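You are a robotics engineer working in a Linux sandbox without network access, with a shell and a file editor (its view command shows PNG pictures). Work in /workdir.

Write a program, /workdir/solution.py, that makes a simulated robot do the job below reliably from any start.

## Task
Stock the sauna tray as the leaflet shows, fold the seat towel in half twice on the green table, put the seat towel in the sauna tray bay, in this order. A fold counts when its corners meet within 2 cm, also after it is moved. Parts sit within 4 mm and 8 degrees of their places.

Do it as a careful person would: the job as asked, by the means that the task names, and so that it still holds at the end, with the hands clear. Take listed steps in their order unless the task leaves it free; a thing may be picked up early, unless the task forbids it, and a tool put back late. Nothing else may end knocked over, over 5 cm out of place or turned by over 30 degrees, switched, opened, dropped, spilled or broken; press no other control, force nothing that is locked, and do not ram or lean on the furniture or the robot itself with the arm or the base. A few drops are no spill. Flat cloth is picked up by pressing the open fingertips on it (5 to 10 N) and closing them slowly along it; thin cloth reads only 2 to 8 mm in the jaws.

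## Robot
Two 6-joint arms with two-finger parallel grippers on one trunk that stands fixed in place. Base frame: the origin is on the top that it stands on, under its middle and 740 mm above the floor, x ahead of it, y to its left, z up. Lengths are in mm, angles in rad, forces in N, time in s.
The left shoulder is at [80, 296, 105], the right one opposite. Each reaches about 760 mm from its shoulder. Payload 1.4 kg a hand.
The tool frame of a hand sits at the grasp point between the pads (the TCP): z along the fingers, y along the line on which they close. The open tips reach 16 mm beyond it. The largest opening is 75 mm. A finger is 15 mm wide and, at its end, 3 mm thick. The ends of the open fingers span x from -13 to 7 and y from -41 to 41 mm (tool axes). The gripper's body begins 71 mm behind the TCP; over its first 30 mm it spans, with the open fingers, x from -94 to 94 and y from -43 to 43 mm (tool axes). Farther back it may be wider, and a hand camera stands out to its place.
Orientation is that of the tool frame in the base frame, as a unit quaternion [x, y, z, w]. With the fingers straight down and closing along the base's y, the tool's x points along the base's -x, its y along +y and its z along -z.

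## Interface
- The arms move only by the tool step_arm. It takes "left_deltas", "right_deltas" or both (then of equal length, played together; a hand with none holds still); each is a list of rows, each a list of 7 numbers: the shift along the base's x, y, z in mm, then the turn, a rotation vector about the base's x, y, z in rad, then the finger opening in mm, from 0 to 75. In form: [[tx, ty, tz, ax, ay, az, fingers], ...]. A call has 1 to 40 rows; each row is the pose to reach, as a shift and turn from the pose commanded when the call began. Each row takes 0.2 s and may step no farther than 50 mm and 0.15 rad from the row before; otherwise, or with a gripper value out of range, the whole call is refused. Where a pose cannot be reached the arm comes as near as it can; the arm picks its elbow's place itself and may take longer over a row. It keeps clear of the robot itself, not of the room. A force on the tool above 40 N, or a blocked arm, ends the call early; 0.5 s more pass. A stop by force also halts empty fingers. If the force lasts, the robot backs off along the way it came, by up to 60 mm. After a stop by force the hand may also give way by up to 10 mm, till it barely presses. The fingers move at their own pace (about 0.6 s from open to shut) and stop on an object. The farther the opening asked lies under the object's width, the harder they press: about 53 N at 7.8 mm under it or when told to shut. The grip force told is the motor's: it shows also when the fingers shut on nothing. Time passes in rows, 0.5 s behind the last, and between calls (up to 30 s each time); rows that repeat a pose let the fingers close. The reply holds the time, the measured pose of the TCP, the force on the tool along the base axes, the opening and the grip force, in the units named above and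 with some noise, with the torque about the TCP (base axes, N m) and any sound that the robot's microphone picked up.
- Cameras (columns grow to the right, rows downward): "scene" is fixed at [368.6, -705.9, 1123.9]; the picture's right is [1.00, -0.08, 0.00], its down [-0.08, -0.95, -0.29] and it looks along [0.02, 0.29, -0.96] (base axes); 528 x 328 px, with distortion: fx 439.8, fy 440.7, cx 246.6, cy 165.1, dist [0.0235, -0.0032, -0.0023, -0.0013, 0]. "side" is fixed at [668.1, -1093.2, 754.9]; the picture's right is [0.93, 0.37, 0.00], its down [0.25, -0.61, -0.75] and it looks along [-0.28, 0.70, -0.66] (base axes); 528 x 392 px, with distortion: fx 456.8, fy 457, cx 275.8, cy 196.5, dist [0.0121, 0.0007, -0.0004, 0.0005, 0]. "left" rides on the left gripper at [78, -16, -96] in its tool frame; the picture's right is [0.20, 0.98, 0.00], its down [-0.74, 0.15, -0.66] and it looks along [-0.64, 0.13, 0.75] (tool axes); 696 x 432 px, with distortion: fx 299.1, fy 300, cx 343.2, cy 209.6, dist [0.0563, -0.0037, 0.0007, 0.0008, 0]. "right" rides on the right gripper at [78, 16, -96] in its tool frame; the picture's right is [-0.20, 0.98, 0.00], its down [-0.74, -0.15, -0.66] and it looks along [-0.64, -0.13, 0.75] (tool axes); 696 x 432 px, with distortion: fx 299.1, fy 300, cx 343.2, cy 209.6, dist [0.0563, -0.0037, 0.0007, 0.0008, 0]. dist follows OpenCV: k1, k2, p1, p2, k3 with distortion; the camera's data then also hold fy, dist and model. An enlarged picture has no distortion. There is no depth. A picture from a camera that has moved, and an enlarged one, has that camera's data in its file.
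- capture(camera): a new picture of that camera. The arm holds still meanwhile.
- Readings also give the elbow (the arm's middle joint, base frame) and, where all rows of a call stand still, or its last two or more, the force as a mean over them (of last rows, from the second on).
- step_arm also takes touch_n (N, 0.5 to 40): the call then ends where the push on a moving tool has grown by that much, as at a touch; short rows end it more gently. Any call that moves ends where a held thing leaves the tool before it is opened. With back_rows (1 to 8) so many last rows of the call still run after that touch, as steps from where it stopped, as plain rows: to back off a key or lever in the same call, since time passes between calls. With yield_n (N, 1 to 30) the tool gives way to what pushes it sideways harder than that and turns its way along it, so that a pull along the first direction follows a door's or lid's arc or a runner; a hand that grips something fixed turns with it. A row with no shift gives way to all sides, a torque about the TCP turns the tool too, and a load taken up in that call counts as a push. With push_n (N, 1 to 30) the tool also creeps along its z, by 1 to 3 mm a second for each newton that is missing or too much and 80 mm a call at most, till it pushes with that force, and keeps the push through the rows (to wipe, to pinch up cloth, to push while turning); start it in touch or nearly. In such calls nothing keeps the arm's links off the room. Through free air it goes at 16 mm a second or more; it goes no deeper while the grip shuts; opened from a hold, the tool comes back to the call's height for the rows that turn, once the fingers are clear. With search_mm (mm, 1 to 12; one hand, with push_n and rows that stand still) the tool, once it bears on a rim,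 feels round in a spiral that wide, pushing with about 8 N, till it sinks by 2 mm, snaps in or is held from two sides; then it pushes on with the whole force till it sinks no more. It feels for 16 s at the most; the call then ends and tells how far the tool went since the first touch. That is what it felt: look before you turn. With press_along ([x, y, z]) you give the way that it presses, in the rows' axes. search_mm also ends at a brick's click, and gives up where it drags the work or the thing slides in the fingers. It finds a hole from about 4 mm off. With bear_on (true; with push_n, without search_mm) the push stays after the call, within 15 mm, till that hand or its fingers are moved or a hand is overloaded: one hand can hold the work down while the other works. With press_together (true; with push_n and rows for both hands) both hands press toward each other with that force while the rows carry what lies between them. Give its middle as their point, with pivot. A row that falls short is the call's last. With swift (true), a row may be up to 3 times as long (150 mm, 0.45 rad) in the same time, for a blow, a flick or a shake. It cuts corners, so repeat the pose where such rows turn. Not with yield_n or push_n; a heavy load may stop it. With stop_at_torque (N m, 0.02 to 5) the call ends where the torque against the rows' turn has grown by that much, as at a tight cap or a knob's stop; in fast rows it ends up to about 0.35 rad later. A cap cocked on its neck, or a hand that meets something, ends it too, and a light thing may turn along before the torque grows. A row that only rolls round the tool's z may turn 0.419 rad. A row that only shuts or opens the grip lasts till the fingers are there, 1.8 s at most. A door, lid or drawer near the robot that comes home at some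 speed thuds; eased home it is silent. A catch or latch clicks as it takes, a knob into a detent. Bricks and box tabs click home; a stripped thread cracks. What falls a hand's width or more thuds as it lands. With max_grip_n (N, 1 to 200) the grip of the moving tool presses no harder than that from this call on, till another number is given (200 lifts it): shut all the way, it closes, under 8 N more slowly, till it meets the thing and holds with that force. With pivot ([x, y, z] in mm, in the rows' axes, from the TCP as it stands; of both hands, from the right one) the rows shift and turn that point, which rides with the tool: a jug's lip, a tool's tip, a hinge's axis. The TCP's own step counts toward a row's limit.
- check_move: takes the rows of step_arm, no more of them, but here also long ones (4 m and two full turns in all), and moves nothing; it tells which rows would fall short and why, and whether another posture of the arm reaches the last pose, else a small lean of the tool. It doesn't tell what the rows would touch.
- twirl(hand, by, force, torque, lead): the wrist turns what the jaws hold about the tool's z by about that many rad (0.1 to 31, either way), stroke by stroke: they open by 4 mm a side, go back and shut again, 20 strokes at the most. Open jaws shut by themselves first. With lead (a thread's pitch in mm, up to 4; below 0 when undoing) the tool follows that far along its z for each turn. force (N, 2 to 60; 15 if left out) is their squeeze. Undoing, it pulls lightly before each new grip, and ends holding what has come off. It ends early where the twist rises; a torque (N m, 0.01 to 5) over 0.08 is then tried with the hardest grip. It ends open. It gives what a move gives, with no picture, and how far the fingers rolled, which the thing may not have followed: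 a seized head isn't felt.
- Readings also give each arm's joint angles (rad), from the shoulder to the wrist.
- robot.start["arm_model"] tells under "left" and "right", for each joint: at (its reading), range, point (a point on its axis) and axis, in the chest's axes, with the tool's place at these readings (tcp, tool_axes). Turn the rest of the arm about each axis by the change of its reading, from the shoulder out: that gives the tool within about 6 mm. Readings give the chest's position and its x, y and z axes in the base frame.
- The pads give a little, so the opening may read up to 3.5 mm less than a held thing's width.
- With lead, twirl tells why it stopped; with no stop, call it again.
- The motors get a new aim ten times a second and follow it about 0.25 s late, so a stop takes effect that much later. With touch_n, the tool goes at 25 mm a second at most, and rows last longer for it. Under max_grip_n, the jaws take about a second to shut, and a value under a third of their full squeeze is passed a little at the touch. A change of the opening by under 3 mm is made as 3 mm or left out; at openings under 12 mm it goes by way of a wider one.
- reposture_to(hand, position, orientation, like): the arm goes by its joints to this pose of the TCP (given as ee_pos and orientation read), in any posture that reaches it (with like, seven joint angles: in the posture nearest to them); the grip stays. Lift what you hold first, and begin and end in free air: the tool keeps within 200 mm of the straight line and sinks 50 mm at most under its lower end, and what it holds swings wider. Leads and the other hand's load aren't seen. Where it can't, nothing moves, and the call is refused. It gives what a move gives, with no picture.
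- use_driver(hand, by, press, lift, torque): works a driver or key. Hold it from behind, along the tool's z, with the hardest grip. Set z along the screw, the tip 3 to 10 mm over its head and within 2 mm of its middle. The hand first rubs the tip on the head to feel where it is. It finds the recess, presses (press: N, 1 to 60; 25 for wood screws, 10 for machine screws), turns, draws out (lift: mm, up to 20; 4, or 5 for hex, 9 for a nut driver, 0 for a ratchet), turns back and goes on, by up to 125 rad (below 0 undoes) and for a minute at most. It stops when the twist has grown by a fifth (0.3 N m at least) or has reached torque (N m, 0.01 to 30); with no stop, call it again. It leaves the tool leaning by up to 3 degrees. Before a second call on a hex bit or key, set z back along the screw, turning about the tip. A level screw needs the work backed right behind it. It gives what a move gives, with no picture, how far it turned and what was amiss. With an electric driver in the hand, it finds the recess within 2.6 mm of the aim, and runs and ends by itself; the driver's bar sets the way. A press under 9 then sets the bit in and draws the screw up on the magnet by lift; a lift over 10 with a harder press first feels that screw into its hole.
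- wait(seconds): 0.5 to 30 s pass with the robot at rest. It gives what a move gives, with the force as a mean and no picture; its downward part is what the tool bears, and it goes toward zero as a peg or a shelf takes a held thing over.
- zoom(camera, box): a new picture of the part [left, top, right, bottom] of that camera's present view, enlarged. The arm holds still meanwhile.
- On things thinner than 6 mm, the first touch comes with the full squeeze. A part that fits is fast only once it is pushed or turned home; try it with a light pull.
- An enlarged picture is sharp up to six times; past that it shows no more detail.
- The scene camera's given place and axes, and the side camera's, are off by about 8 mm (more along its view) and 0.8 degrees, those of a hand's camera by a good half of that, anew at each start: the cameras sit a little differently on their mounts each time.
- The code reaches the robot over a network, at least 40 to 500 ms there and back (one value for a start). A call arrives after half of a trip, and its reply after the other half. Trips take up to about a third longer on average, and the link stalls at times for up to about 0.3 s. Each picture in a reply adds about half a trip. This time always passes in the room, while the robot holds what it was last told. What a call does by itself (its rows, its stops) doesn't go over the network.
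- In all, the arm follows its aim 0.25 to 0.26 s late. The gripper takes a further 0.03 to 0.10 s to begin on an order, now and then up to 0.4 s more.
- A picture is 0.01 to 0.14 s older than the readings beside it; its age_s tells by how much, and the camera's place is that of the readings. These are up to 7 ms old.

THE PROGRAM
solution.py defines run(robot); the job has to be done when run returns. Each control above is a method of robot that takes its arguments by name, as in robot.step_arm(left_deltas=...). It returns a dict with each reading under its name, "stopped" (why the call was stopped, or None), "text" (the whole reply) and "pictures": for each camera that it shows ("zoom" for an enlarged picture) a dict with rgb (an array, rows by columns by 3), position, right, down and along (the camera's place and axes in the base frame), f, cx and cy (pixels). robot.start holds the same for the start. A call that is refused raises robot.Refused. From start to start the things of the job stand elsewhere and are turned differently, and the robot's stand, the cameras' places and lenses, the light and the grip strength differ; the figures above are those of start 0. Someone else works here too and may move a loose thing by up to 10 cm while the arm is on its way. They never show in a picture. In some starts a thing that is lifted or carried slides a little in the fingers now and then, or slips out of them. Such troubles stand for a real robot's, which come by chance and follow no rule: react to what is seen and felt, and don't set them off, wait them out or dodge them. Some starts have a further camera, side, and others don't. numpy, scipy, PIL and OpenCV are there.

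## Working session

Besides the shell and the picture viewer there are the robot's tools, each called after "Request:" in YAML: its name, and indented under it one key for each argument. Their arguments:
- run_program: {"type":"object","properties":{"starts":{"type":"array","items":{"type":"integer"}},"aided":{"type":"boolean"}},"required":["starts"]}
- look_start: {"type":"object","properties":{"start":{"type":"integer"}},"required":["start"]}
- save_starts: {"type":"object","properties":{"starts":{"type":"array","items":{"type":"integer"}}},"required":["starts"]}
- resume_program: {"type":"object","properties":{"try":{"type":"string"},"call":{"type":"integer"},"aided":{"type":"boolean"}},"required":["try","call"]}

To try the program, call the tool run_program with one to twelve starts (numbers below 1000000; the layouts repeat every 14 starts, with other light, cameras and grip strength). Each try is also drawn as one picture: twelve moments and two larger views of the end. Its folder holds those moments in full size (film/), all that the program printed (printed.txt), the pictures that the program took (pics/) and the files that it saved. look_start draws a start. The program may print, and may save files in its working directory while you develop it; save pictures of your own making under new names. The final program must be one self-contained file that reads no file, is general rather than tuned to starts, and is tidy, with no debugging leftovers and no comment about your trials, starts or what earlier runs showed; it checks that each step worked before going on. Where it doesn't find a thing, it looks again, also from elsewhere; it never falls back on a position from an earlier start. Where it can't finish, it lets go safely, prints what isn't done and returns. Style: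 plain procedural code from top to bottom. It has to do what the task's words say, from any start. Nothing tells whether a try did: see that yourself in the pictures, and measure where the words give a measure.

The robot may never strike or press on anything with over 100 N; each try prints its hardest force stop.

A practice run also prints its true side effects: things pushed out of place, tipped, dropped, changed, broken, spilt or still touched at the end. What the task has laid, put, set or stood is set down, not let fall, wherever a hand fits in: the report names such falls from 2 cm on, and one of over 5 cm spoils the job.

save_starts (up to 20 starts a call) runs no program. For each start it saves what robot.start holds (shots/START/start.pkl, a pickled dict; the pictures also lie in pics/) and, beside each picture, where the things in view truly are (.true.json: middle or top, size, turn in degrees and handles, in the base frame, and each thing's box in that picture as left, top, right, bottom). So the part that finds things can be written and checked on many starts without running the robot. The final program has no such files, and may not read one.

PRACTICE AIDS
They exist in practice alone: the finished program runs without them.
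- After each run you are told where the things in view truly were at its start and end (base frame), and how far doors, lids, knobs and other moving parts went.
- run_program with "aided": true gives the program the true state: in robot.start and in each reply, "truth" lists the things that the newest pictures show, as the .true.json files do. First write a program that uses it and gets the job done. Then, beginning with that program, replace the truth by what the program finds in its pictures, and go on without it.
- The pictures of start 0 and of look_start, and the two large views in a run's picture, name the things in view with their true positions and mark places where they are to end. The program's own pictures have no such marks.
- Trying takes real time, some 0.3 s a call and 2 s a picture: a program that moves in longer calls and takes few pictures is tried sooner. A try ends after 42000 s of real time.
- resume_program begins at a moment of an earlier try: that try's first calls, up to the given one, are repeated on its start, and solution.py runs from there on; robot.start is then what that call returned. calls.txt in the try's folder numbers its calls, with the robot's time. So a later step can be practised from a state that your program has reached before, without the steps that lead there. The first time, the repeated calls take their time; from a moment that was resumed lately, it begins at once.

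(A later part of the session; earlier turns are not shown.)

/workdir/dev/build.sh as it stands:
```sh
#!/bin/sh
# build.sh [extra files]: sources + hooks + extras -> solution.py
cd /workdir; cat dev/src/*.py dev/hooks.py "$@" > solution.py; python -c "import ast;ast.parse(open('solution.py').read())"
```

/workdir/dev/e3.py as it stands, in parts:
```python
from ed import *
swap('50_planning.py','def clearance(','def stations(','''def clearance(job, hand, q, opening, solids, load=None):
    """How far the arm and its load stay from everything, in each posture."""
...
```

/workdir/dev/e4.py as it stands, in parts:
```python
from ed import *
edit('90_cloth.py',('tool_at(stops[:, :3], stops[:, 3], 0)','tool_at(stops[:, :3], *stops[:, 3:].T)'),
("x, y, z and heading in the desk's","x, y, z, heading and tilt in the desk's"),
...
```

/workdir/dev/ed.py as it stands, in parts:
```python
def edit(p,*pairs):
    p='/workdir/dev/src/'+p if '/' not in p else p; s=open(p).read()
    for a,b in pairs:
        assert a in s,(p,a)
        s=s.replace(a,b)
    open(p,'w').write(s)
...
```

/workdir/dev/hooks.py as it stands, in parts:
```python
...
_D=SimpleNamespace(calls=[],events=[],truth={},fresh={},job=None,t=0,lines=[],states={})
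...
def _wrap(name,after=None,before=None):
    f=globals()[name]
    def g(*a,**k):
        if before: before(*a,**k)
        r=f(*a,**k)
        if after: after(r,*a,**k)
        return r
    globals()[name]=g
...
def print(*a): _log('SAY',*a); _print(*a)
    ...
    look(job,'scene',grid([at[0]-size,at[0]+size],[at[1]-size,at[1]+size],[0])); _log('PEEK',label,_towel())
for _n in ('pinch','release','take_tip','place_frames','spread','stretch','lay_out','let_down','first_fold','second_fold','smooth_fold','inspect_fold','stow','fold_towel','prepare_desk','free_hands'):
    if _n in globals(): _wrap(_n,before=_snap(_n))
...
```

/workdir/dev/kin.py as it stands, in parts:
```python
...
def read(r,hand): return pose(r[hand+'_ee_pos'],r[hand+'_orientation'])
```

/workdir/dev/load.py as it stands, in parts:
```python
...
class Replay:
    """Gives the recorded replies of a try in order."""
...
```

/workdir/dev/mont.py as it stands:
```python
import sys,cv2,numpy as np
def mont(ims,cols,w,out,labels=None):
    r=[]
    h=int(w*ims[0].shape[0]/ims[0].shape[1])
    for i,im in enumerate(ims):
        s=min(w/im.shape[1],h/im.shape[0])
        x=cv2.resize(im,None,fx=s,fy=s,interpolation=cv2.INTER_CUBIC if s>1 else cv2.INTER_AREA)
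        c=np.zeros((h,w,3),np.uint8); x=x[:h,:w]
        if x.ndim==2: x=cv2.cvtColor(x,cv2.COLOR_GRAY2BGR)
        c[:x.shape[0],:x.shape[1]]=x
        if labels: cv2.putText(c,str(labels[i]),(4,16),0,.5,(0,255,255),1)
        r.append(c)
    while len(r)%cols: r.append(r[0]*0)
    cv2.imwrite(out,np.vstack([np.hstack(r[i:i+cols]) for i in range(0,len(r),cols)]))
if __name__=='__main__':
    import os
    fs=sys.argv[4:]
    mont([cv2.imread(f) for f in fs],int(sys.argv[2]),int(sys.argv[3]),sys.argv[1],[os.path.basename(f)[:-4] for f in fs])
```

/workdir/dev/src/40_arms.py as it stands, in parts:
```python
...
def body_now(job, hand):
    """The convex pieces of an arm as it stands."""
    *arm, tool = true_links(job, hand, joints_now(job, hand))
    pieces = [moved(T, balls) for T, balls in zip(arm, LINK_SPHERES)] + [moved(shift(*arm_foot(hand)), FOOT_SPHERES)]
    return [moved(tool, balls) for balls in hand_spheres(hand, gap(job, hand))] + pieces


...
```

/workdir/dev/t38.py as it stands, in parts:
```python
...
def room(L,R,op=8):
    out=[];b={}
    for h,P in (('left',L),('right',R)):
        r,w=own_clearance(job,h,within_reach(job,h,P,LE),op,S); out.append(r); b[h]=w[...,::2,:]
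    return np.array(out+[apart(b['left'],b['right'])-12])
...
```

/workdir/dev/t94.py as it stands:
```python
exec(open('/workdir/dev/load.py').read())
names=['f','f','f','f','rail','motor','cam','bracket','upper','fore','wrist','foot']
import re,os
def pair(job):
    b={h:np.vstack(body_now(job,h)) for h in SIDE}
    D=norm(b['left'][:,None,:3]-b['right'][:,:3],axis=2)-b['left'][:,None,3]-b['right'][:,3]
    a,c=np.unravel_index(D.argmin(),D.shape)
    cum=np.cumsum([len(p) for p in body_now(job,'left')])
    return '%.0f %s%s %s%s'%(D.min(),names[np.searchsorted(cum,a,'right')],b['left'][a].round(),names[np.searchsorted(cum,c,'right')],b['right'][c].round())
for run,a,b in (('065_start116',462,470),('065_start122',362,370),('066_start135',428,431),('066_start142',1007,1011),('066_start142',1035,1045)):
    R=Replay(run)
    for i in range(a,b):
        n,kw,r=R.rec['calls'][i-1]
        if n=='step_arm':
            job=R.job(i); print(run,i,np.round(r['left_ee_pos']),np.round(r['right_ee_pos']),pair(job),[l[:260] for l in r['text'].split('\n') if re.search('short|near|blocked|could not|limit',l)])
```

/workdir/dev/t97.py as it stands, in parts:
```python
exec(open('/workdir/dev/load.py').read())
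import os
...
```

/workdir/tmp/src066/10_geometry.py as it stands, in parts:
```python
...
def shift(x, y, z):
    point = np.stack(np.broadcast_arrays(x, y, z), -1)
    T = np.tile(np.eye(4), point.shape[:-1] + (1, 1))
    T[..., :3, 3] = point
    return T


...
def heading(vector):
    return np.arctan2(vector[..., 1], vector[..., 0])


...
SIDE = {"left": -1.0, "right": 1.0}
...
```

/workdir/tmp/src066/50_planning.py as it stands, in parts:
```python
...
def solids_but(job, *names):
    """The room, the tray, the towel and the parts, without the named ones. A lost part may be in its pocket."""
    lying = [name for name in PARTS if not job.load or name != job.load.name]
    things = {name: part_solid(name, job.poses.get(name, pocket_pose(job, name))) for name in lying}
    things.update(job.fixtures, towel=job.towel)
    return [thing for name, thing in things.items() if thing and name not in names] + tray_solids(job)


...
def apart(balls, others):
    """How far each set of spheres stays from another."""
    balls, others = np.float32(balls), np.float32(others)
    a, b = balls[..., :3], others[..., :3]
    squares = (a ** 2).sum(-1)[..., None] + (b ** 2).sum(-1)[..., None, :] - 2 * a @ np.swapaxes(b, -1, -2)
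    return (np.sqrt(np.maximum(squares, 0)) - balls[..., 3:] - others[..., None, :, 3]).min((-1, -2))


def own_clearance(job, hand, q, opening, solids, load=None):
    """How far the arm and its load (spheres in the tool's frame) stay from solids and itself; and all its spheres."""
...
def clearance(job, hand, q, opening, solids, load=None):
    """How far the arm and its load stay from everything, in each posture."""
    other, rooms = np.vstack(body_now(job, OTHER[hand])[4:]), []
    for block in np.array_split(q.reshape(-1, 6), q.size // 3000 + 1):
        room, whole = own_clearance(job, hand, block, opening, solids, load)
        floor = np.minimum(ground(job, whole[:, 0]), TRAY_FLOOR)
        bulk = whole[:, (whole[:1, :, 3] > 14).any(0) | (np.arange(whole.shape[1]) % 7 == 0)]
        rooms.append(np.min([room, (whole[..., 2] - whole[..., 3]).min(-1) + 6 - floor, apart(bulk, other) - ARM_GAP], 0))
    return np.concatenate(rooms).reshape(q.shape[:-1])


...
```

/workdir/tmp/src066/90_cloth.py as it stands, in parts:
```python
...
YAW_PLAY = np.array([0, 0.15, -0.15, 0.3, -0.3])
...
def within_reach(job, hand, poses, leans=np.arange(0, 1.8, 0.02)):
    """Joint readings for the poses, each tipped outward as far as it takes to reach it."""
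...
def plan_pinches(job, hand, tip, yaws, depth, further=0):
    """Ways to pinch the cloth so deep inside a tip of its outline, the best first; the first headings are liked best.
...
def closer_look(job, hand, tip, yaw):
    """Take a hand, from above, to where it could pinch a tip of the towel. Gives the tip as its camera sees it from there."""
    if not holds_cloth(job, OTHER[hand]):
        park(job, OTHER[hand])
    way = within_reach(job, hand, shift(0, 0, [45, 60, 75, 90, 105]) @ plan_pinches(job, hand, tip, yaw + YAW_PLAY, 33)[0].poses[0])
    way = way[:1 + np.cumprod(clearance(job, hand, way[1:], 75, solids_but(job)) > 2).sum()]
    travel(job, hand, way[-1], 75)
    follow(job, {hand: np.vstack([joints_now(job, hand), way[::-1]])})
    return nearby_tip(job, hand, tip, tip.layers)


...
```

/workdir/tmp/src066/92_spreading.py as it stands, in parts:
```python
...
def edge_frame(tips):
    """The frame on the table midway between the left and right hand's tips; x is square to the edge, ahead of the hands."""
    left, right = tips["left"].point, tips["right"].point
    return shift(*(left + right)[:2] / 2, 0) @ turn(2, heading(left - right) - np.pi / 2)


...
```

```bash
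cd /workdir && python dev/t94.py 2>&1 | grep 142 | cut -c1-420; for f in runs/06[3-6]_start*/log.txt; do echo $f $(sed -n '/SECOND_FOLD/,/SMOOTH\|LET_DOWN\|SAY/p' $f | grep -E "PINCHED|SAY" | head -3 | cut -d' ' -f3- | tr '\n' ';' | cut -c1-170); done | grep PINCHED
```

```text
065_start116 469 [166. 202. 285.] [ 438. -259.  112.] 418 f[142. 170. 378.  13.] upper[ 221. -285.  333.   33.] []
066_start142 1008 [199.  33. 145.] [ 167. -106.   23.] 31 f[169. -13. 202.  13.] wrist[109. -71. 194.  40.] []
066_start142 1009 [198.  30. 142.] [ 167. -106.   23.] 27 f[166. -15. 199.  13.] wrist[109. -71. 194.  40.] ['left hand out of reach, approached as far as the arm can: row 1 (row 1: the arm would meet the other arm; short by 11.0 mm and 0.07 rad)']
066_start142 1010 [198.  30. 142.] [ 167. -106.   23.] 27 f[165. -15. 199.  13.] wrist[109. -71. 194.  40.] ['left hand out of reach, approached as far as the arm can: row 1 (row 1: the arm would meet the other arm; short by 14.0 mm and 0.07 rad)']
066_start142 1035 [199.  33. 146.] [ 163. -123.   23.] 28 f[176. -12. 208.  13.] wrist[139. -83. 198.  40.] []
066_start142 1036 [194.  23. 135.] [ 163. -123.   23.] 17 f[165. -18. 197.  13.] wrist[139. -83. 198.  40.] []
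066_start142 1037 [195.  24. 134.] [ 163. -123.   23.] 18 f[165. -17. 196.  13.] wrist[139. -83. 198.  40.] ['left hand out of reach, approached as far as the arm can: row 1 (row 1: the arm would meet the other arm; short by 17.0 mm and 0.0 rad)']
066_start142 1038 [195.  23. 134.] [ 166. -118.   25.] 17 f[165. -18. 196.  13.] wrist[140. -82. 201.  40.] []
066_start142 1039 [195.  23. 134.] [ 166. -118.   25.] 17 f[165. -18. 196.  13.] wrist[140. -82. 201.  40.] ['right hand out of reach, approached as far as the arm can: row 1 (row 1: the arm would meet the other arm; short by 11.0 mm and 0.0 rad)']
066_start142 1040 [172. 193. 281.] [ 166. -118.   25.] 214 f[167. 165. 259.   2.] wrist[140. -82. 201.  40.] []
066_start142 1041 [166. 201. 285.] [ 166. -118.   25.] 221 f[165. 171. 266.   2.] wrist[140. -82. 201.  40.] []
066_start142 1042 [166. 201. 285.] [ 332. -410.  162.] 416 f[152. 166. 359.  13.] upper[   7. -272.  352.   33.] []
066_start142 1043 [166. 201. 285.] [ -14. -628.  270.] 385 f[152. 166. 359.  13.] fore[  69. -269.  359.   45.] []
066_start142 1044 [166. 201. 285.] [-167. -553.  331.] 392 f[152. 166. 359.  13.] fore[  84. -279.  360.   45.] []
runs/065_start116/log.txt PINCHED right 8.6 3.7 -0.5 0.8 yaw -216 lean 18;PINCHED left 7.4 0.8 -1.0 -1.3 yaw -155 lean 22;
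runs/065_start122/log.txt PINCHED right 6.5 1.0 0.4 0.6 yaw -204 lean 25;PINCHED left 4.5 2.8 -3.0 -1.1 yaw -156 lean 19;SAY Trying again: no room for the right arm to move the towel.;
runs/065_start123/log.txt PINCHED right 6.7 0.7 3.1 0.9 yaw -215 lean 29;PINCHED left 4.6 2.8 -2.0 -0.4 yaw -158 lean 18;
runs/066_start134/log.txt PINCHED right 7.6 4.3 -0.1 -1.1 yaw -211 lean 18;PINCHED left 4.0 3.2 -2.1 -0.5 yaw -160 lean 19;PINCHED right 6.7 2.3 -3.0 -0.1 yaw -209 lean 18;
runs/066_start136/log.txt PINCHED right 7.9 4.0 0.4 -0.1 yaw -212 lean 18;PINCHED left 4.3 3.7 -4.2 -1.6 yaw -162 lean 19;
runs/066_start140/log.txt PINCHED right 6.5 4.7 -1.4 2.7 yaw -213 lean 18;PINCHED left 4.3 2.7 -2.8 -1.3 yaw -160 lean 22;
runs/066_start142/log.txt PINCHED right 7.0 4.7 -1.1 -1.4 yaw -212 lean 18;SAY Trying again: the left arm fell short of its goal.;PINCHED right 3.1 -7.0 -17.5 -2.0 yaw -212 lean 19;
```

```bash
cd /workdir && cat > dev/t98.py <<'EOF'
exec(open('/workdir/dev/load.py').read())
for run in ('065_start116','065_start122','065_start123','066_start134','066_start136','066_start140','066_start142'):
    R=Replay(run); keys=list(R.rec['states'])
    i=[k[1] for k in keys].index('second_fold'); n=[k[0] for k in keys[i:] if k[1]=='take_tip'][1]
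    job=R.job(n)
    cs=[e[2] for e in R.rec['events'] if e[0]=='corner' and e[1]<=keys[i][0]][-4:]
    near=dict(zip(SIDE,cs[:2]))
    yaw=heading(edge_frame(near)[:3,0])-2.45
    plan=plan_pinches(job,'left',near['left'],yaw+YAW_PLAY,33)[0]
    way=within_reach(job,'left',shift(0,0,[0,20,45,60,75,90,105])@plan.poses[0])
    other=np.vstack(body_now(job,'right'))
    print(run,n,near['left'].point.round(),near['right'].point.round(),'apart',apart(own_clearance(job,'left',way,75,[])[1],other).round(),apart(own_clearance(job,'left',way,56,[])[1],other).round(),'clear',clearance(job,'left',way,75,solids_but(job)).round())
EOF
python dev/t98.py
```

```text
065_start116 493 [202.  31.  10.] [ 140. -154.   10.] apart [40. 40. 27. 22. 21. 17. 16.] [40. 40. 27. 22. 21. 22. 20.] clear [ 5. 23. 10.  5.  4.  5.  9.]
065_start122 390 [202.  37.  10.] [ 141. -151.   10.] apart [24. 24. 30. 36. 44. 53. 54.] [24. 24. 30. 36. 44. 53. 62.] clear [ 5.  7. 13. 19. 27. 36. 43.]
065_start123 379 [199.  42.  10.] [ 137. -148.   10.] apart [31. 31. 35. 40. 47. 54. 61.] [31. 31. 35. 40. 47. 55. 65.] clear [ 5. 14. 18. 23. 30. 38. 48.]
066_start134 708 [200.  62.  10.] [ 127. -123.   10.] apart [36. 38. 39. 34. 31. 28. 26.] [36. 38. 39. 34. 31. 31. 31.] clear [ 5. 21. 22. 17. 14. 14. 16.]
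066_start136 732 [200.  61.  10.] [ 121. -122.   10.] apart [33. 35. 32. 26. 23. 21. 19.] [33. 35. 32. 26. 23. 23. 24.] clear [ 5. 18. 15.  9.  6.  6.  8.]
066_start140 492 [195.  65.  10.] [ 117. -114.   10.] apart [35. 36. 30. 24. 21. 20. 19.] [35. 36. 30. 24. 21. 20. 23.] clear [ 5. 19. 13.  7.  4.  3.  6.]
066_start142 1007 [199.  46.  10.] [ 124. -135.   10.] apart [27. 29. 31. 26. 23. 21. 19.] [27. 29. 31. 26. 23. 23. 24.] clear [ 5. 12. 14.  9.  6.  6.  9.]
```

```bash
cd /workdir/dev && python - <<'EOF'
from ed import *
edit('90_cloth.py',('''    way = way[:1 + np.cumprod(clearance(job, hand, way[1:], 75, solids_but(job)) > 2).sum()]
''','''    room = clearance(job, hand, way, 75, solids_but(job))
    way = way[:np.cumprod(room > min(room[0], 15) - 1).sum()]
'''))
edit('50_planning.py',('(whole[:1, :, 3] > 14)','(whole[:1, :, 3] > 12)'))
s=open('xlib.py').read()
s+='''
class _Cap(BaseException): pass
def _cap(*a,**k):
    if len(_D.calls)>_D.cap and not _D.capped: _D.capped=True; raise SystemError('call cap')
_D.cap=760; _D.capped=False
_wrap('towel_outlines',before=_cap)
'''
open('xlib.py','w').write(s)
EOF
cd ..; sh dev/build.sh dev/xlib.py; python dev/names.py 2>&1 | tail -5; df -h /workdir | tail -1; du -sh runs
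```

```text
unused ['run'] twice ['i'] lines 2461
/dev/vda        252G  5.3G   76G   7% /
3.6G	runs
```

Request:
run_program:
  starts: [144,145,146,147,148,149,150,151,152,153,154,155]
  aided: true

```text
start 144: the program ran to its end; ended at 764 s after 903 calls; force stops 0; side effects: none; picture: runs/070_start144/film.png
truly, at the start (base frame, mm): tar shampoo bottle middle [276.0, -354.0, 57.0], turned 41.0 degrees; lotion bottle middle [181.0, -398.0, 52.0], turned 44.0 degrees; birch scent bottle middle [251.0, -510.0, 49.0], turned -149.0 degrees; sauna honey bottle middle [205.0, -336.0, 40.0], turned -26.0 degrees; tar soap bar middle [345.0, -394.0, 35.0], turned 67.0 degrees; sauna sand timer middle [434.0, -319.0, 9.0], turned -55.0 degrees; nail brush middle [361.0, -245.0, 43.0], turned -32.0 degrees; pumice stone middle [414.0, -196.0, 38.0], turned -63.0 degrees; seat towel middle [245.0, -123.0, 20.0], its own corners [[211.0, -122.0, 3.0], [119.0, -150.0, 8.0], [253.0, -246.0, 3.0], [328.0, 33.0, 3.0]], 31% lying open; green table top [375.0, -191.0, 0.0], turned -45.0 degrees; sauna tray bay top [541.0, -463.0, 5.0], turned -45.0 degrees; sauna tray middle [502.0, -502.0, 15.0], turned -45.0 degrees; leaflet middle [789.0, -281.0, 133.0], turned -49.0 degrees
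truly, at the end (base frame, mm): tar shampoo bottle middle [491.0, -496.0, 25.0], turned 63.0 degrees; lotion bottle middle [181.0, -398.0, 52.0], turned 44.0 degrees; birch scent bottle middle [251.0, -510.0, 49.0], turned -149.0 degrees; sauna honey bottle middle [205.0, -336.0, 40.0], turned -26.0 degrees; tar soap bar middle [506.0, -630.0, 41.0], turned 134.0 degrees; sauna sand timer middle [459.0, -581.0, 71.0], turned -45.0 degrees; nail brush middle [417.0, -541.0, 49.0], turned -46.0 degrees; pumice stone middle [374.0, -498.0, 44.0], turned -46.0 degrees; seat towel middle [245.0, -123.0, 20.0], its own corners [[211.0, -122.0, 3.0], [119.0, -150.0, 8.0], [253.0, -246.0, 3.0], [328.0, 33.0, 3.0]], 31% lying open; green table top [375.0, -191.0, 0.0], turned -45.0 degrees; sauna tray bay top [541.0, -463.0, 5.0], turned -45.0 degrees
Trying again: the nail brush does not go into its pocket.
Trying again: the tar bottle slipped in the fingers.
Trying again: the tar bottle is not to be seen.
Trying again: the tar bottle is not to be seen.
Trying again: the tar bottle is not to be seen.
Stopped because the tar bottle is not to be seen. Not done: the tar bottle is not stocked; the birch bottle is not stocked; the honey bottle is not stocked; the lotion bottle is not stocked; the towel is not folded twice; the towel is not laid in the bay.
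903 t764 END cpu 216 rss 495 4

start 145: the program ran to its end; ended at 332 s after 226 calls; force stops 0; side effects: none; picture: runs/070_start145/film.png
truly, at the start (base frame, mm): tar shampoo bottle middle [388.0, -264.0, 57.0], turned -25.0 degrees; lotion bottle middle [365.0, -385.0, 52.0], turned -46.0 degrees; birch scent bottle middle [437.0, -216.0, 49.0], turned 81.0 degrees; sauna honey bottle middle [242.0, -450.0, 40.0], turned 152.0 degrees; tar soap bar middle [311.0, -420.0, 35.0], turned -40.0 degrees; sauna sand timer middle [450.0, -310.0, 9.0], turned -46.0 degrees; nail brush middle [344.0, -304.0, 43.0], turned 30.0 degrees; pumice stone middle [219.0, -338.0, 38.0], turned 52.0 degrees; seat towel middle [266.0, -129.0, 20.0], its own corners [[229.0, -116.0, 3.0], [138.0, -130.0, 7.0], [237.0, -246.0, 4.0], [341.0, -3.0, 3.0]], 28% lying open; green table top [375.0, -191.0, 0.0], turned -45.0 degrees; sauna tray bay top [541.0, -463.0, 5.0], turned -45.0 degrees; sauna tray middle [502.0, -502.0, 15.0], turned -45.0 degrees
truly, at the end (base frame, mm): tar shampoo bottle middle [388.0, -264.0, 57.0], turned -25.0 degrees; lotion bottle middle [365.0, -385.0, 52.0], turned -46.0 degrees; birch scent bottle middle [437.0, -216.0, 49.0], turned 81.0 degrees; sauna honey bottle middle [242.0, -450.0, 40.0], turned 152.0 degrees; tar soap bar middle [506.0, -629.0, 41.0], turned -45.0 degrees; sauna sand timer middle [87.0, 68.0, 15.0], turned 163.0 degrees; nail brush middle [418.0, -542.0, 49.0], turned -45.0 degrees; pumice stone middle [372.0, -496.0, 44.0], turned -45.0 degrees; seat towel middle [266.0, -129.0, 20.0], its own corners [[229.0, -116.0, 3.0], [138.0, -130.0, 7.0], [237.0, -246.0, 4.0], [341.0, -3.0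, 3.0]], 28% lying open; green table top [375.0, -191.0, 0.0], turned -45.0 degrees; sauna tray bay top [541.0, -463.0, 5.0], turned -45.0 degrees
Trying again: the sand timer is no longer where it was.
Trying again: the hand has no way to take the sand timer.
Trying again: the hand has no way to take the sand timer.
Trying again: the hand has no way to take the sand timer.
Stopped because the hand has no way to take the sand timer. Not done: the sand timer is not stocked; the tar bottle is not stocked; the birch bottle is not stocked; the honey bottle is not stocked; the lotion bottle is not stocked; the towel is not folded twice; the towel is not laid in the bay.
226 t332 END cpu 59 rss 385 3

start 146: the program ran to its end; ended at 1083 s after 505 calls; force stops 0; side effects: none; picture: runs/070_start146/film.png
truly, at the start (base frame, mm): tar shampoo bottle middle [371.0, -255.0, 57.0], turned -62.0 degrees; lotion bottle middle [395.0, -372.0, 52.0], turned 45.0 degrees; birch scent bottle middle [248.0, -354.0, 49.0], turned -20.0 degrees; sauna honey bottle middle [198.0, -441.0, 40.0], turned 47.0 degrees; tar soap bar middle [298.0, -384.0, 35.0], turned 28.0 degrees; sauna sand timer middle [476.0, -253.0, 9.0], turned -35.0 degrees; nail brush middle [330.0, -333.0, 43.0], turned -30.0 degrees; pumice stone middle [159.0, -283.0, 38.0], turned -147.0 degrees; seat towel middle [230.0, -108.0, 20.0], its own corners [[192.0, -101.0, 3.0], [103.0, -118.0, 4.0], [221.0, -235.0, 4.0], [339.0, 27.0, 3.0]], 32% lying open; green table top [375.0, -191.0, 0.0], turned -45.0 degrees; sauna tray bay top [541.0, -463.0, 5.0], turned -45.0 degrees; sauna tray middle [502.0, -502.0, 15.0], turned -45.0 degrees; leaflet middle [778.0, -270.0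, 133.0], turned -44.0 degrees
truly, at the end (base frame, mm): tar shampoo bottle middle [465.0, -675.0, 63.0], turned -107.0 degrees; lotion bottle middle [332.0, -538.0, 58.0], turned 16.0 degrees; birch scent bottle middle [420.0, -629.0, 55.0], turned 25.0 degrees; sauna honey bottle middle [377.0, -587.0, 46.0], turned 108.0 degrees; tar soap bar middle [505.0, -627.0, 41.0], turned -45.0 degrees; sauna sand timer middle [459.0, -580.0, 71.0], turned -45.0 degrees; nail brush middle [418.0, -541.0, 49.0], turned -44.0 degrees; pumice stone middle [372.0, -496.0, 44.0], turned 136.0 degrees; seat towel middle [541.0, -461.0, 19.0], its own corners [[533.0, -586.0, 18.0], [514.0, -576.0, 15.0], [515.0, -581.0, 9.0], [522.0, -582.0, 29.0]], 26% lying open; green table top [375.0, -191.0, 0.0], turned -45.0 degrees; sauna tray bay top [541.0, -463.0, 5.0], turned -45.0 degrees
The tray is stocked, and the folded towel lies in its bay.
505 t1082 END cpu 112 rss 370 8

start 147: the program ran to its end; ended at 770 s after 467 calls; force stops 0; side effects: none; picture: runs/070_start147/film.png
truly, at the start (base frame, mm): tar shampoo bottle middle [359.0, -279.0, 57.0], turned 29.0 degrees; lotion bottle middle [349.0, -385.0, 52.0], turned -66.0 degrees; birch scent bottle middle [234.0, -344.0, 49.0], turned -147.0 degrees; sauna honey bottle middle [148.0, -348.0, 40.0], turned -157.0 degrees; tar soap bar middle [287.0, -465.0, 35.0], turned 36.0 degrees; sauna sand timer middle [446.0, -292.0, 9.0], turned -32.0 degrees; nail brush middle [223.0, -458.0, 43.0], turned 60.0 degrees; pumice stone middle [261.0, -387.0, 38.0], turned 59.0 degrees; seat towel middle [279.0, -169.0, 21.0], its own corners [[249.0, -160.0, 3.0], [154.0, -158.0,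 5.0], [246.0, -286.0, 5.0], [402.0, -49.0, 3.0]], 30% lying open; green table top [375.0, -191.0, 0.0], turned -45.0 degrees; sauna tray bay top [541.0, -463.0, 5.0], turned -45.0 degrees; sauna tray middle [502.0, -502.0, 15.0], turned -45.0 degrees
truly, at the end (base frame, mm): tar shampoo bottle middle [466.0, -675.0, 63.0], turned -2.0 degrees; lotion bottle middle [331.0, -539.0, 58.0], turned -96.0 degrees; birch scent bottle middle [421.0, -630.0, 55.0], turned 18.0 degrees; sauna honey bottle middle [378.0, -585.0, 46.0], turned 95.0 degrees; tar soap bar middle [506.0, -627.0, 41.0], turned -45.0 degrees; sauna sand timer middle [459.0, -581.0, 71.0], turned -45.0 degrees; nail brush middle [418.0, -540.0, 49.0], turned -45.0 degrees; pumice stone middle [374.0, -498.0, 44.0], turned 135.0 degrees; seat towel middle [541.0, -460.0, 19.0], its own corners [[546.0, -578.0, 9.0], [504.0, -569.0, 37.0], [506.0, -547.0, 23.0], [533.0, -583.0, 34.0]], 28% lying open; green table top [375.0, -191.0, 0.0], turned -45.0 degrees; sauna tray bay top [541.0, -463.0, 5.0], turned -45.0 degrees
Trying again: the honey bottle is no longer where it was.
The tray is stocked, and the folded towel lies in its bay.
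467 t770 END cpu 67 rss 338 8

start 148: the program ran to its end; ended at 910 s after 816 calls; force stops 0; side effects: none; picture: runs/070_start148/film.png
truly, at the start (base frame, mm): tar shampoo bottle middle [317.0, -431.0, 57.0], turned 14.0 degrees; lotion bottle middle [381.0, -381.0, 52.0], turned -130.0 degrees; birch scent bottle middle [232.0, -488.0, 49.0], turned -176.0 degrees; sauna honey bottle middle [282.0, -367.0, 40.0], turned -59.0 degrees; tar soap bar middle [173.0, -437.0, 35.0], turned 120.0 degrees; sauna sand timer middle [458.0, -277.0, 9.0], turned -51.0 degrees; nail brush middle [403.0, -198.0, 43.0], turned -158.0 degrees; pumice stone middle [154.0, -278.0, 38.0], turned 53.0 degrees; seat towel middle [223.0, -124.0, 20.0], its own corners [[189.0, -124.0, 3.0], [96.0, -152.0, 8.0], [230.0, -249.0, 3.0], [311.0, 32.0, 3.0]], 31% lying open; green table top [375.0, -191.0, 0.0], turned -45.0 degrees; sauna tray bay top [541.0, -463.0, 5.0], turned -45.0 degrees; sauna tray middle [502.0, -502.0, 15.0], turned -45.0 degrees; leaflet middle [717.0, -275.0, 133.0], turned -43.0 degrees
truly, at the end (base frame, mm): tar shampoo bottle middle [467.0, -674.0, 63.0], turned 0.0 degrees; lotion bottle middle [332.0, -538.0, 58.0], turned -156.0 degrees; birch scent bottle middle [421.0, -630.0, 55.0], turned 3.0 degrees; sauna honey bottle middle [377.0, -583.0, 46.0], turned 93.0 degrees; tar soap bar middle [506.0, -627.0, 41.0], turned -45.0 degrees; sauna sand timer middle [458.0, -582.0, 71.0], turned -46.0 degrees; nail brush middle [418.0, -541.0, 49.0], turned -46.0 degrees; pumice stone middle [374.0, -496.0, 44.0], turned 135.0 degrees; seat towel middle [223.0, -124.0, 20.0], its own corners [[189.0, -124.0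, 3.0], [96.0, -152.0, 8.0], [230.0, -249.0, 3.0], [311.0, 32.0, 3.0]], 31% lying open; green table top [375.0, -191.0, 0.0], turned -45.0 degrees; sauna tray bay top [541.0, -463.0, 5.0], turned -45.0 degrees
SystemError: call cap
816 t910 END cpu 188 rss 378 8

start 149: the program ran to its end; ended at 963 s after 551 calls; force stops 0; side effects: none; picture: runs/070_start149/film.png
truly, at the start (base frame, mm): tar shampoo bottle middle [397.0, -239.0, 57.0], turned 113.0 degrees; lotion bottle middle [373.0, -379.0, 52.0], turned -59.0 degrees; birch scent bottle middle [272.0, -360.0, 49.0], turned -129.0 degrees; sauna honey bottle middle [160.0, -397.0, 40.0], turned -115.0 degrees; tar soap bar middle [319.0, -405.0, 35.0], turned -28.0 degrees; sauna sand timer middle [459.0, -298.0, 9.0], turned -41.0 degrees; nail brush middle [357.0, -283.0, 43.0], turned -65.0 degrees; pumice stone middle [205.0, -317.0, 38.0], turned 137.0 degrees; seat towel middle [283.0, -120.0, 21.0], its own corners [[249.0, -109.0, 3.0], [158.0, -122.0, 5.0], [261.0, -235.0, 5.0], [357.0, 1.0, 3.0]], 28% lying open; green table top [375.0, -191.0, 0.0], turned -45.0 degrees; sauna tray bay top [541.0, -463.0, 5.0], turned -45.0 degrees; sauna tray middle [502.0, -502.0, 15.0], turned -45.0 degrees; leaflet middle [726.0, -247.0, 133.0], turned -36.0 degrees
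truly, at the end (base frame, mm): tar shampoo bottle middle [469.0, -675.0, 63.0], turned 84.0 degrees; lotion bottle middle [329.0, -537.0, 58.0], turned -91.0 degrees; birch scent bottle middle [422.0, -629.0, 55.0], turned 6.0 degrees; sauna honey bottle middle [378.0, -584.0, 46.0], turned 93.0 degrees; tar soap bar middle [506.0, -628.0, 41.0], turned -46.0 degrees; sauna sand timer middle [459.0, -581.0, 71.0], turned -45.0 degrees; nail brush middle [419.0, -541.0, 49.0], turned -44.0 degrees; pumice stone middle [374.0, -497.0, 44.0], turned 135.0 degrees; seat towel middle [542.0, -457.0, 19.0], its own corners [[533.0, -578.0, 35.0], [514.0, -573.0, 9.0], [518.0, -576.0, 16.0], [524.0, -581.0, 21.0]], 25% lying open; green table top [375.0, -191.0, 0.0], turned -45.0 degrees; sauna tray bay top [541.0, -463.0, 5.0], turned -45.0 degrees
Trying again: the towel is no longer where it was.
The tray is stocked, and the folded towel lies in its bay.
551 t962 END cpu 81 rss 362 8

start 150: the program ran to its end; ended at 1363 s after 764 calls; force stops 0; side effects: none; picture: runs/070_start150/film.png
truly, at the start (base frame, mm): tar shampoo bottle middle [376.0, -264.0, 57.0], turned 66.0 degrees; lotion bottle middle [357.0, -399.0, 52.0], turned -63.0 degrees; birch scent bottle middle [216.0, -346.0, 49.0], turned -41.0 degrees; sauna honey bottle middle [273.0, -443.0, 40.0], turned 39.0 degrees; tar soap bar middle [231.0, -405.0, 35.0], turned 30.0 degrees; sauna sand timer middle [463.0, -269.0, 9.0], turned -42.0 degrees; nail brush middle [391.0, -353.0, 43.0], turned 93.0 degrees; pumice stone middle [172.0, -389.0, 38.0], turned 58.0 degrees; seat towel middle [230.0, -118.0, 22.0], its own corners [[203.0, -99.0, 3.0], [110.0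, -88.0, 5.0], [171.0, -218.0, 5.0], [370.0, -20.0, 3.0]], 29% lying open; green table top [375.0, -191.0, 0.0], turned -45.0 degrees; sauna tray bay top [541.0, -463.0, 5.0], turned -45.0 degrees; sauna tray middle [502.0, -502.0, 15.0], turned -45.0 degrees
truly, at the end (base frame, mm): tar shampoo bottle middle [465.0, -675.0, 63.0], turned 36.0 degrees; lotion bottle middle [331.0, -537.0, 58.0], turned -91.0 degrees; birch scent bottle middle [421.0, -630.0, 55.0], turned 19.0 degrees; sauna honey bottle middle [375.0, -585.0, 46.0], turned 52.0 degrees; tar soap bar middle [506.0, -628.0, 41.0], turned -45.0 degrees; sauna sand timer middle [459.0, -581.0, 71.0], turned -45.0 degrees; nail brush middle [417.0, -540.0, 49.0], turned -45.0 degrees; pumice stone middle [373.0, -498.0, 44.0], turned 135.0 degrees; seat towel middle [410.0, -157.0, 13.0], its own corners [[474.0, -257.0, 7.0], [453.0, -263.0, 8.0], [446.0, -266.0, 3.0], [459.0, -274.0, 22.0]], 27% lying open; green table top [375.0, -191.0, 0.0], turned -45.0 degrees; sauna tray bay top [541.0, -463.0, 5.0], turned -45.0 degrees; sauna tray middle [502.0, -502.0, 15.0], turned -45.0 degrees; leaflet middle [807.0, -300.0, 133.0], turned -48.0 degrees
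Trying again: the nail brush does not go into its pocket.
Trying again: the soap slipped in the fingers.
Trying again: the soap does not go into its pocket.
Trying again: the soap does not go into its pocket.
Trying again: the soap is no longer where it was.
SystemError: call cap
764 t1363 END cpu 116 rss 351 8

start 151: the program ran to its end; ended at 881 s after 456 calls; force stops 0; side effects: none; picture: runs/070_start151/film.png
truly, at the start (base frame, mm): tar shampoo bottle middle [280.0, -460.0, 57.0], turned -133.0 degrees; lotion bottle middle [419.0, -204.0, 52.0], turned -52.0 degrees; birch scent bottle middle [304.0, -328.0, 49.0], turned 95.0 degrees; sauna honey bottle middle [175.0, -342.0, 40.0], turned 51.0 degrees; tar soap bar middle [350.0, -264.0, 35.0], turned -135.0 degrees; sauna sand timer middle [374.0, -346.0, 9.0], turned -49.0 degrees; nail brush middle [199.0, -427.0, 43.0], turned -88.0 degrees; pumice stone middle [234.0, -389.0, 38.0], turned -64.0 degrees; seat towel middle [276.0, -142.0, 21.0], its own corners [[243.0, -131.0, 3.0], [152.0, -144.0, 4.0], [249.0, -253.0, 4.0], [352.0, -19.0, 3.0]], 28% lying open; green table top [375.0, -191.0, 0.0], turned -45.0 degrees; sauna tray bay top [541.0, -463.0, 5.0], turned -45.0 degrees; sauna tray middle [502.0, -502.0, 15.0], turned -45.0 degrees
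truly, at the end (base frame, mm): tar shampoo bottle middle [467.0, -675.0, 63.0], turned -104.0 degrees; lotion bottle middle [331.0, -538.0, 58.0], turned -112.0 degrees; birch scent bottle middle [422.0, -628.0, 55.0], turned -70.0 degrees; sauna honey bottle middle [378.0, -584.0, 46.0], turned -40.0 degrees; tar soap bar middle [504.0, -629.0, 41.0], turned 135.0 degrees; sauna sand timer middle [459.0, -583.0, 71.0], turned -45.0 degrees; nail brush middle [418.0, -540.0, 49.0], turned -45.0 degrees; pumice stone middle [373.0, -497.0, 44.0], turned -45.0 degrees; seat towel middle [544.0, -456.0, 18.0], its own corners [[543.0, -581.0, 12.0], [523.0, -570.0, 15.0], [524.0, -571.0, 9.0], [522.0, -578.0, 34.0]], 26% lying open; green table top [375.0, -191.0, 0.0], turned -45.0 degrees; sauna tray bay top [541.0, -463.0, 5.0], turned -45.0 degrees
Trying again: the towel does not lie squarely in the bay.
Trying again: the towel is not to be seen.
Trying again: the towel is not to be seen.
Stopped because the towel is not to be seen. Not done: the towel is not laid in the bay.
456 t879 END cpu 73 rss 349 8

start 152: the program ran to its end; ended at 1568 s after 787 calls; force stops 0; side effects: none; picture: runs/070_start152/film.png
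truly, at the start (base frame, mm): tar shampoo bottle middle [381.0, -262.0, 57.0], turned -43.0 degrees; lotion bottle middle [256.0, -347.0, 52.0], turned -31.0 degrees; birch scent bottle middle [262.0, -477.0, 49.0], turned -61.0 degrees; sauna honey bottle middle [157.0, -282.0, 40.0], turned -98.0 degrees; tar soap bar middle [334.0, -365.0, 35.0], turned -176.0 degrees; sauna sand timer middle [437.0, -307.0, 9.0], turned -49.0 degrees; nail brush middle [402.0, -199.0, 43.0], turned -82.0 degrees; pumice stone middle [128.0, -384.0, 38.0], turned 112.0 degrees; seat towel middle [240.0, -164.0, 21.0], its own corners [[210.0, -152.0, 3.0], [114.0, -163.0, 6.0], [216.0, -281.0, 4.0], [318.0, -46.0, 3.0]], 28% lying open; green table top [375.0, -191.0, 0.0], turned -45.0 degrees; sauna tray bay top [541.0, -463.0, 5.0], turned -45.0 degrees; sauna tray middle [502.0, -502.0, 15.0], turned -45.0 degrees; leaflet middle [726.0, -233.0, 133.0], turned -46.0 degrees
truly, at the end (base frame, mm): tar shampoo bottle middle [465.0, -675.0, 63.0], turned -73.0 degrees; lotion bottle middle [329.0, -537.0, 58.0], turned -60.0 degrees; birch scent bottle middle [421.0, -631.0, 55.0], turned -166.0 degrees; sauna honey bottle middle [376.0, -585.0, 46.0], turned 23.0 degrees; tar soap bar middle [505.0, -627.0, 41.0], turned 136.0 degrees; sauna sand timer middle [459.0, -581.0, 71.0], turned -45.0 degrees; nail brush middle [419.0, -541.0, 49.0], turned -45.0 degrees; pumice stone middle [373.0, -495.0, 44.0], turned 135.0 degrees; seat towel middle [411.0, -48.0, 13.0], its own corners [[424.0, -264.0, 5.0], [433.0, -184.0, 14.0], [378.0, -18.0, 25.0], [311.0, 113.0, 6.0]], 33% lying open; green table top [375.0, -191.0, 0.0], turned -45.0 degrees; sauna tray bay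 top [541.0, -463.0, 5.0], turned -45.0 degrees; leaflet middle [731.0, -234.0, 133.0], turned -46.0 degrees; sauna tray middle [502.0, -502.0, 15.0], turned -45.0 degrees
Trying again: the pumice stone is no longer where it was.
Trying again: no room for the right arm to move the towel.
Trying again: the towel would not lie flat.
SystemError: call cap
787 t1568 END cpu 151 rss 438 8

start 153: the program ran to its end; ended at 888 s after 482 calls; force stops 0; side effects: none; picture: runs/070_start153/film.png
truly, at the start (base frame, mm): tar shampoo bottle middle [446.0, -171.0, 57.0], turned -172.0 degrees; lotion bottle middle [266.0, -372.0, 52.0], turned -109.0 degrees; birch scent bottle middle [258.0, -497.0, 49.0], turned 87.0 degrees; sauna honey bottle middle [221.0, -420.0, 40.0], turned -56.0 degrees; tar soap bar middle [302.0, -447.0, 35.0], turned -28.0 degrees; sauna sand timer middle [441.0, -292.0, 9.0], turned -46.0 degrees; nail brush middle [399.0, -223.0, 43.0], turned -173.0 degrees; pumice stone middle [377.0, -371.0, 38.0], turned -64.0 degrees; seat towel middle [232.0, -166.0, 21.0], its own corners [[199.0, -159.0, 3.0], [106.0, -171.0, 4.0], [215.0, -284.0, 6.0], [327.0, -31.0, 3.0]], 29% lying open; green table top [375.0, -191.0, 0.0], turned -45.0 degrees; sauna tray bay top [541.0, -463.0, 5.0], turned -45.0 degrees; sauna tray middle [502.0, -502.0, 15.0], turned -45.0 degrees
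truly, at the end (base frame, mm): tar shampoo bottle middle [466.0, -675.0, 63.0], turned 139.0 degrees; lotion bottle middle [331.0, -539.0, 58.0], turned -138.0 degrees; birch scent bottle middle [422.0, -630.0, 55.0], turned 56.0 degrees; sauna honey bottle middle [376.0, -584.0, 46.0], turned -130.0 degrees; tar soap bar middle [505.0, -627.0, 41.0], turned -45.0 degrees; sauna sand timer middle [459.0, -581.0, 71.0], turned -45.0 degrees; nail brush middle [417.0, -542.0, 49.0], turned -45.0 degrees; pumice stone middle [373.0, -497.0, 44.0], turned -45.0 degrees; seat towel middle [539.0, -462.0, 18.0], its own corners [[538.0, -584.0, 23.0], [532.0, -585.0, 15.0], [526.0, -580.0, 9.0], [520.0, -580.0, 26.0]], 27% lying open; green table top [375.0, -191.0, 0.0], turned -45.0 degrees; sauna tray bay top [541.0, -463.0, 5.0], turned -45.0 degrees
The tray is stocked, and the folded towel lies in its bay.
482 t887 END cpu 78 rss 399 8

start 154: the program ran to its end; ended at 490 s after 358 calls; force stops 0; side effects: none; picture: runs/070_start154/film.png
truly, at the start (base frame, mm): tar shampoo bottle middle [446.0, -172.0, 57.0], turned 150.0 degrees; lotion bottle middle [362.0, -381.0, 52.0], turned -80.0 degrees; birch scent bottle middle [277.0, -473.0, 49.0], turned 8.0 degrees; sauna honey bottle middle [161.0, -324.0, 40.0], turned -136.0 degrees; tar soap bar middle [194.0, -393.0, 35.0], turned -39.0 degrees; sauna sand timer middle [464.0, -266.0, 9.0], turned -49.0 degrees; nail brush middle [276.0, -357.0, 43.0], turned 11.0 degrees; pumice stone middle [342.0, -276.0, 38.0], turned -110.0 degrees; seat towel middle [214.0, -137.0, 21.0], its own corners [[191.0, -116.0, 3.0], [102.0, -80.0, 6.0], [129.0, -212.0, 8.0], [345.0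, -72.0, 3.0]], 27% lying open; green table top [375.0, -191.0, 0.0], turned -45.0 degrees; sauna tray bay top [541.0, -463.0, 5.0], turned -45.0 degrees; sauna tray middle [502.0, -502.0, 15.0], turned -45.0 degrees
truly, at the end (base frame, mm): tar shampoo bottle middle [446.0, -172.0, 57.0], turned 150.0 degrees; lotion bottle middle [138.0, 40.0, 52.0], turned 10.0 degrees; birch scent bottle middle [277.0, -473.0, 49.0], turned 8.0 degrees; sauna honey bottle middle [161.0, -324.0, 40.0], turned -136.0 degrees; tar soap bar middle [454.0, -500.0, 18.0], turned 45.0 degrees; sauna sand timer middle [477.0, -267.0, 9.0], turned -42.0 degrees; nail brush middle [418.0, -539.0, 49.0], turned -45.0 degrees; pumice stone middle [373.0, -495.0, 44.0], turned 135.0 degrees; seat towel middle [214.0, -137.0, 21.0], its own corners [[191.0, -116.0, 3.0], [102.0, -80.0, 6.0], [129.0, -212.0, 8.0], [345.0, -72.0, 3.0]], 27% lying open; green table top [375.0, -191.0, 0.0], turned -45.0 degrees; sauna tray bay top [541.0, -463.0, 5.0], turned -45.0 degrees; sauna tray middle [502.0, -502.0, 15.0], turned -45.0 degrees; leaflet middle [766.0, -282.0, 133.0], turned -47.0 degrees
Trying again: the soap slipped in the fingers.
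Trying again: the fingers missed the soap.
Trying again: the fingers missed the soap.
Trying again: the soap is no longer where it was.
Trying again: the soap slipped in the fingers.
Trying again: the soap slipped in the fingers.
Stopped because the soap slipped in the fingers. Not done: the soap is not stocked; the sand timer is not stocked; the tar bottle is not stocked; the birch bottle is not stocked; the honey bottle is not stocked; the lotion bottle is not stocked; the towel is not folded twice; the towel is not laid in the bay.
358 t489 END cpu 99 rss 360 2

start 155: the program ran to its end; ended at 575 s after 809 calls; force stops 0; side effects: none; picture: runs/070_start155/film.png
truly, at the start (base frame, mm): tar shampoo bottle middle [466.0, -176.0, 57.0], turned 115.0 degrees; lotion bottle middle [417.0, -241.0, 52.0], turned -8.0 degrees; birch scent bottle middle [280.0, -426.0, 49.0], turned 175.0 degrees; sauna honey bottle middle [140.0, -359.0, 40.0], turned -57.0 degrees; tar soap bar middle [357.0, -401.0, 35.0], turned -115.0 degrees; sauna sand timer middle [437.0, -313.0, 9.0], turned -37.0 degrees; nail brush middle [351.0, -314.0, 43.0], turned 159.0 degrees; pumice stone middle [233.0, -380.0, 38.0], turned -74.0 degrees; seat towel middle [233.0, -166.0, 21.0], its own corners [[197.0, -155.0, 3.0], [108.0, -168.0, 4.0], [208.0, -282.0, 5.0], [326.0, -29.0, 3.0]], 29% lying open; green table top [375.0, -191.0, 0.0], turned -45.0 degrees; sauna tray bay top [541.0, -463.0, 5.0], turned -45.0 degrees; sauna tray middle [502.0, -502.0, 15.0], turned -45.0 degrees
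truly, at the end (base frame, mm): tar shampoo bottle middle [466.0, -176.0, 57.0], turned 115.0 degrees; lotion bottle middle [417.0, -241.0, 52.0], turned -8.0 degrees; birch scent bottle middle [280.0, -426.0, 49.0], turned 175.0 degrees; sauna honey bottle middle [140.0, -359.0, 40.0], turned -57.0 degrees; tar soap bar middle [357.0, -401.0, 35.0], turned -115.0 degrees; sauna sand timer middle [437.0, -313.0, 9.0], turned -37.0 degrees; nail brush middle [531.0, -479.0, 18.0], turned -82.0 degrees; pumice stone middle [374.0, -497.0, 44.0], turned -43.0 degrees; seat towel middle [233.0, -166.0, 21.0], its own corners [[197.0, -155.0, 3.0], [108.0, -168.0, 4.0], [208.0, -282.0, 5.0], [326.0, -29.0, 3.0]], 29% lying open; green table top [375.0, -191.0, 0.0], turned -45.0 degrees; sauna tray bay top [541.0, -463.0, 5.0], turned -45.0 degrees
Trying again: the nail brush slipped in the fingers.
Trying again: the nail brush is not to be seen.
Trying again: the nail brush is not to be seen.
Trying again: the nail brush is not to be seen.
Stopped because the nail brush is not to be seen. Not done: the nail brush is not stocked; the soap is not stocked; the sand timer is not stocked; the tar bottle is not stocked; the birch bottle is not stocked; the honey bottle is not stocked; the lotion bottle is not stocked; the towel is not folded twice; the towel is not laid in the bay.
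809 t575 END cpu 256 rss 505 1
```

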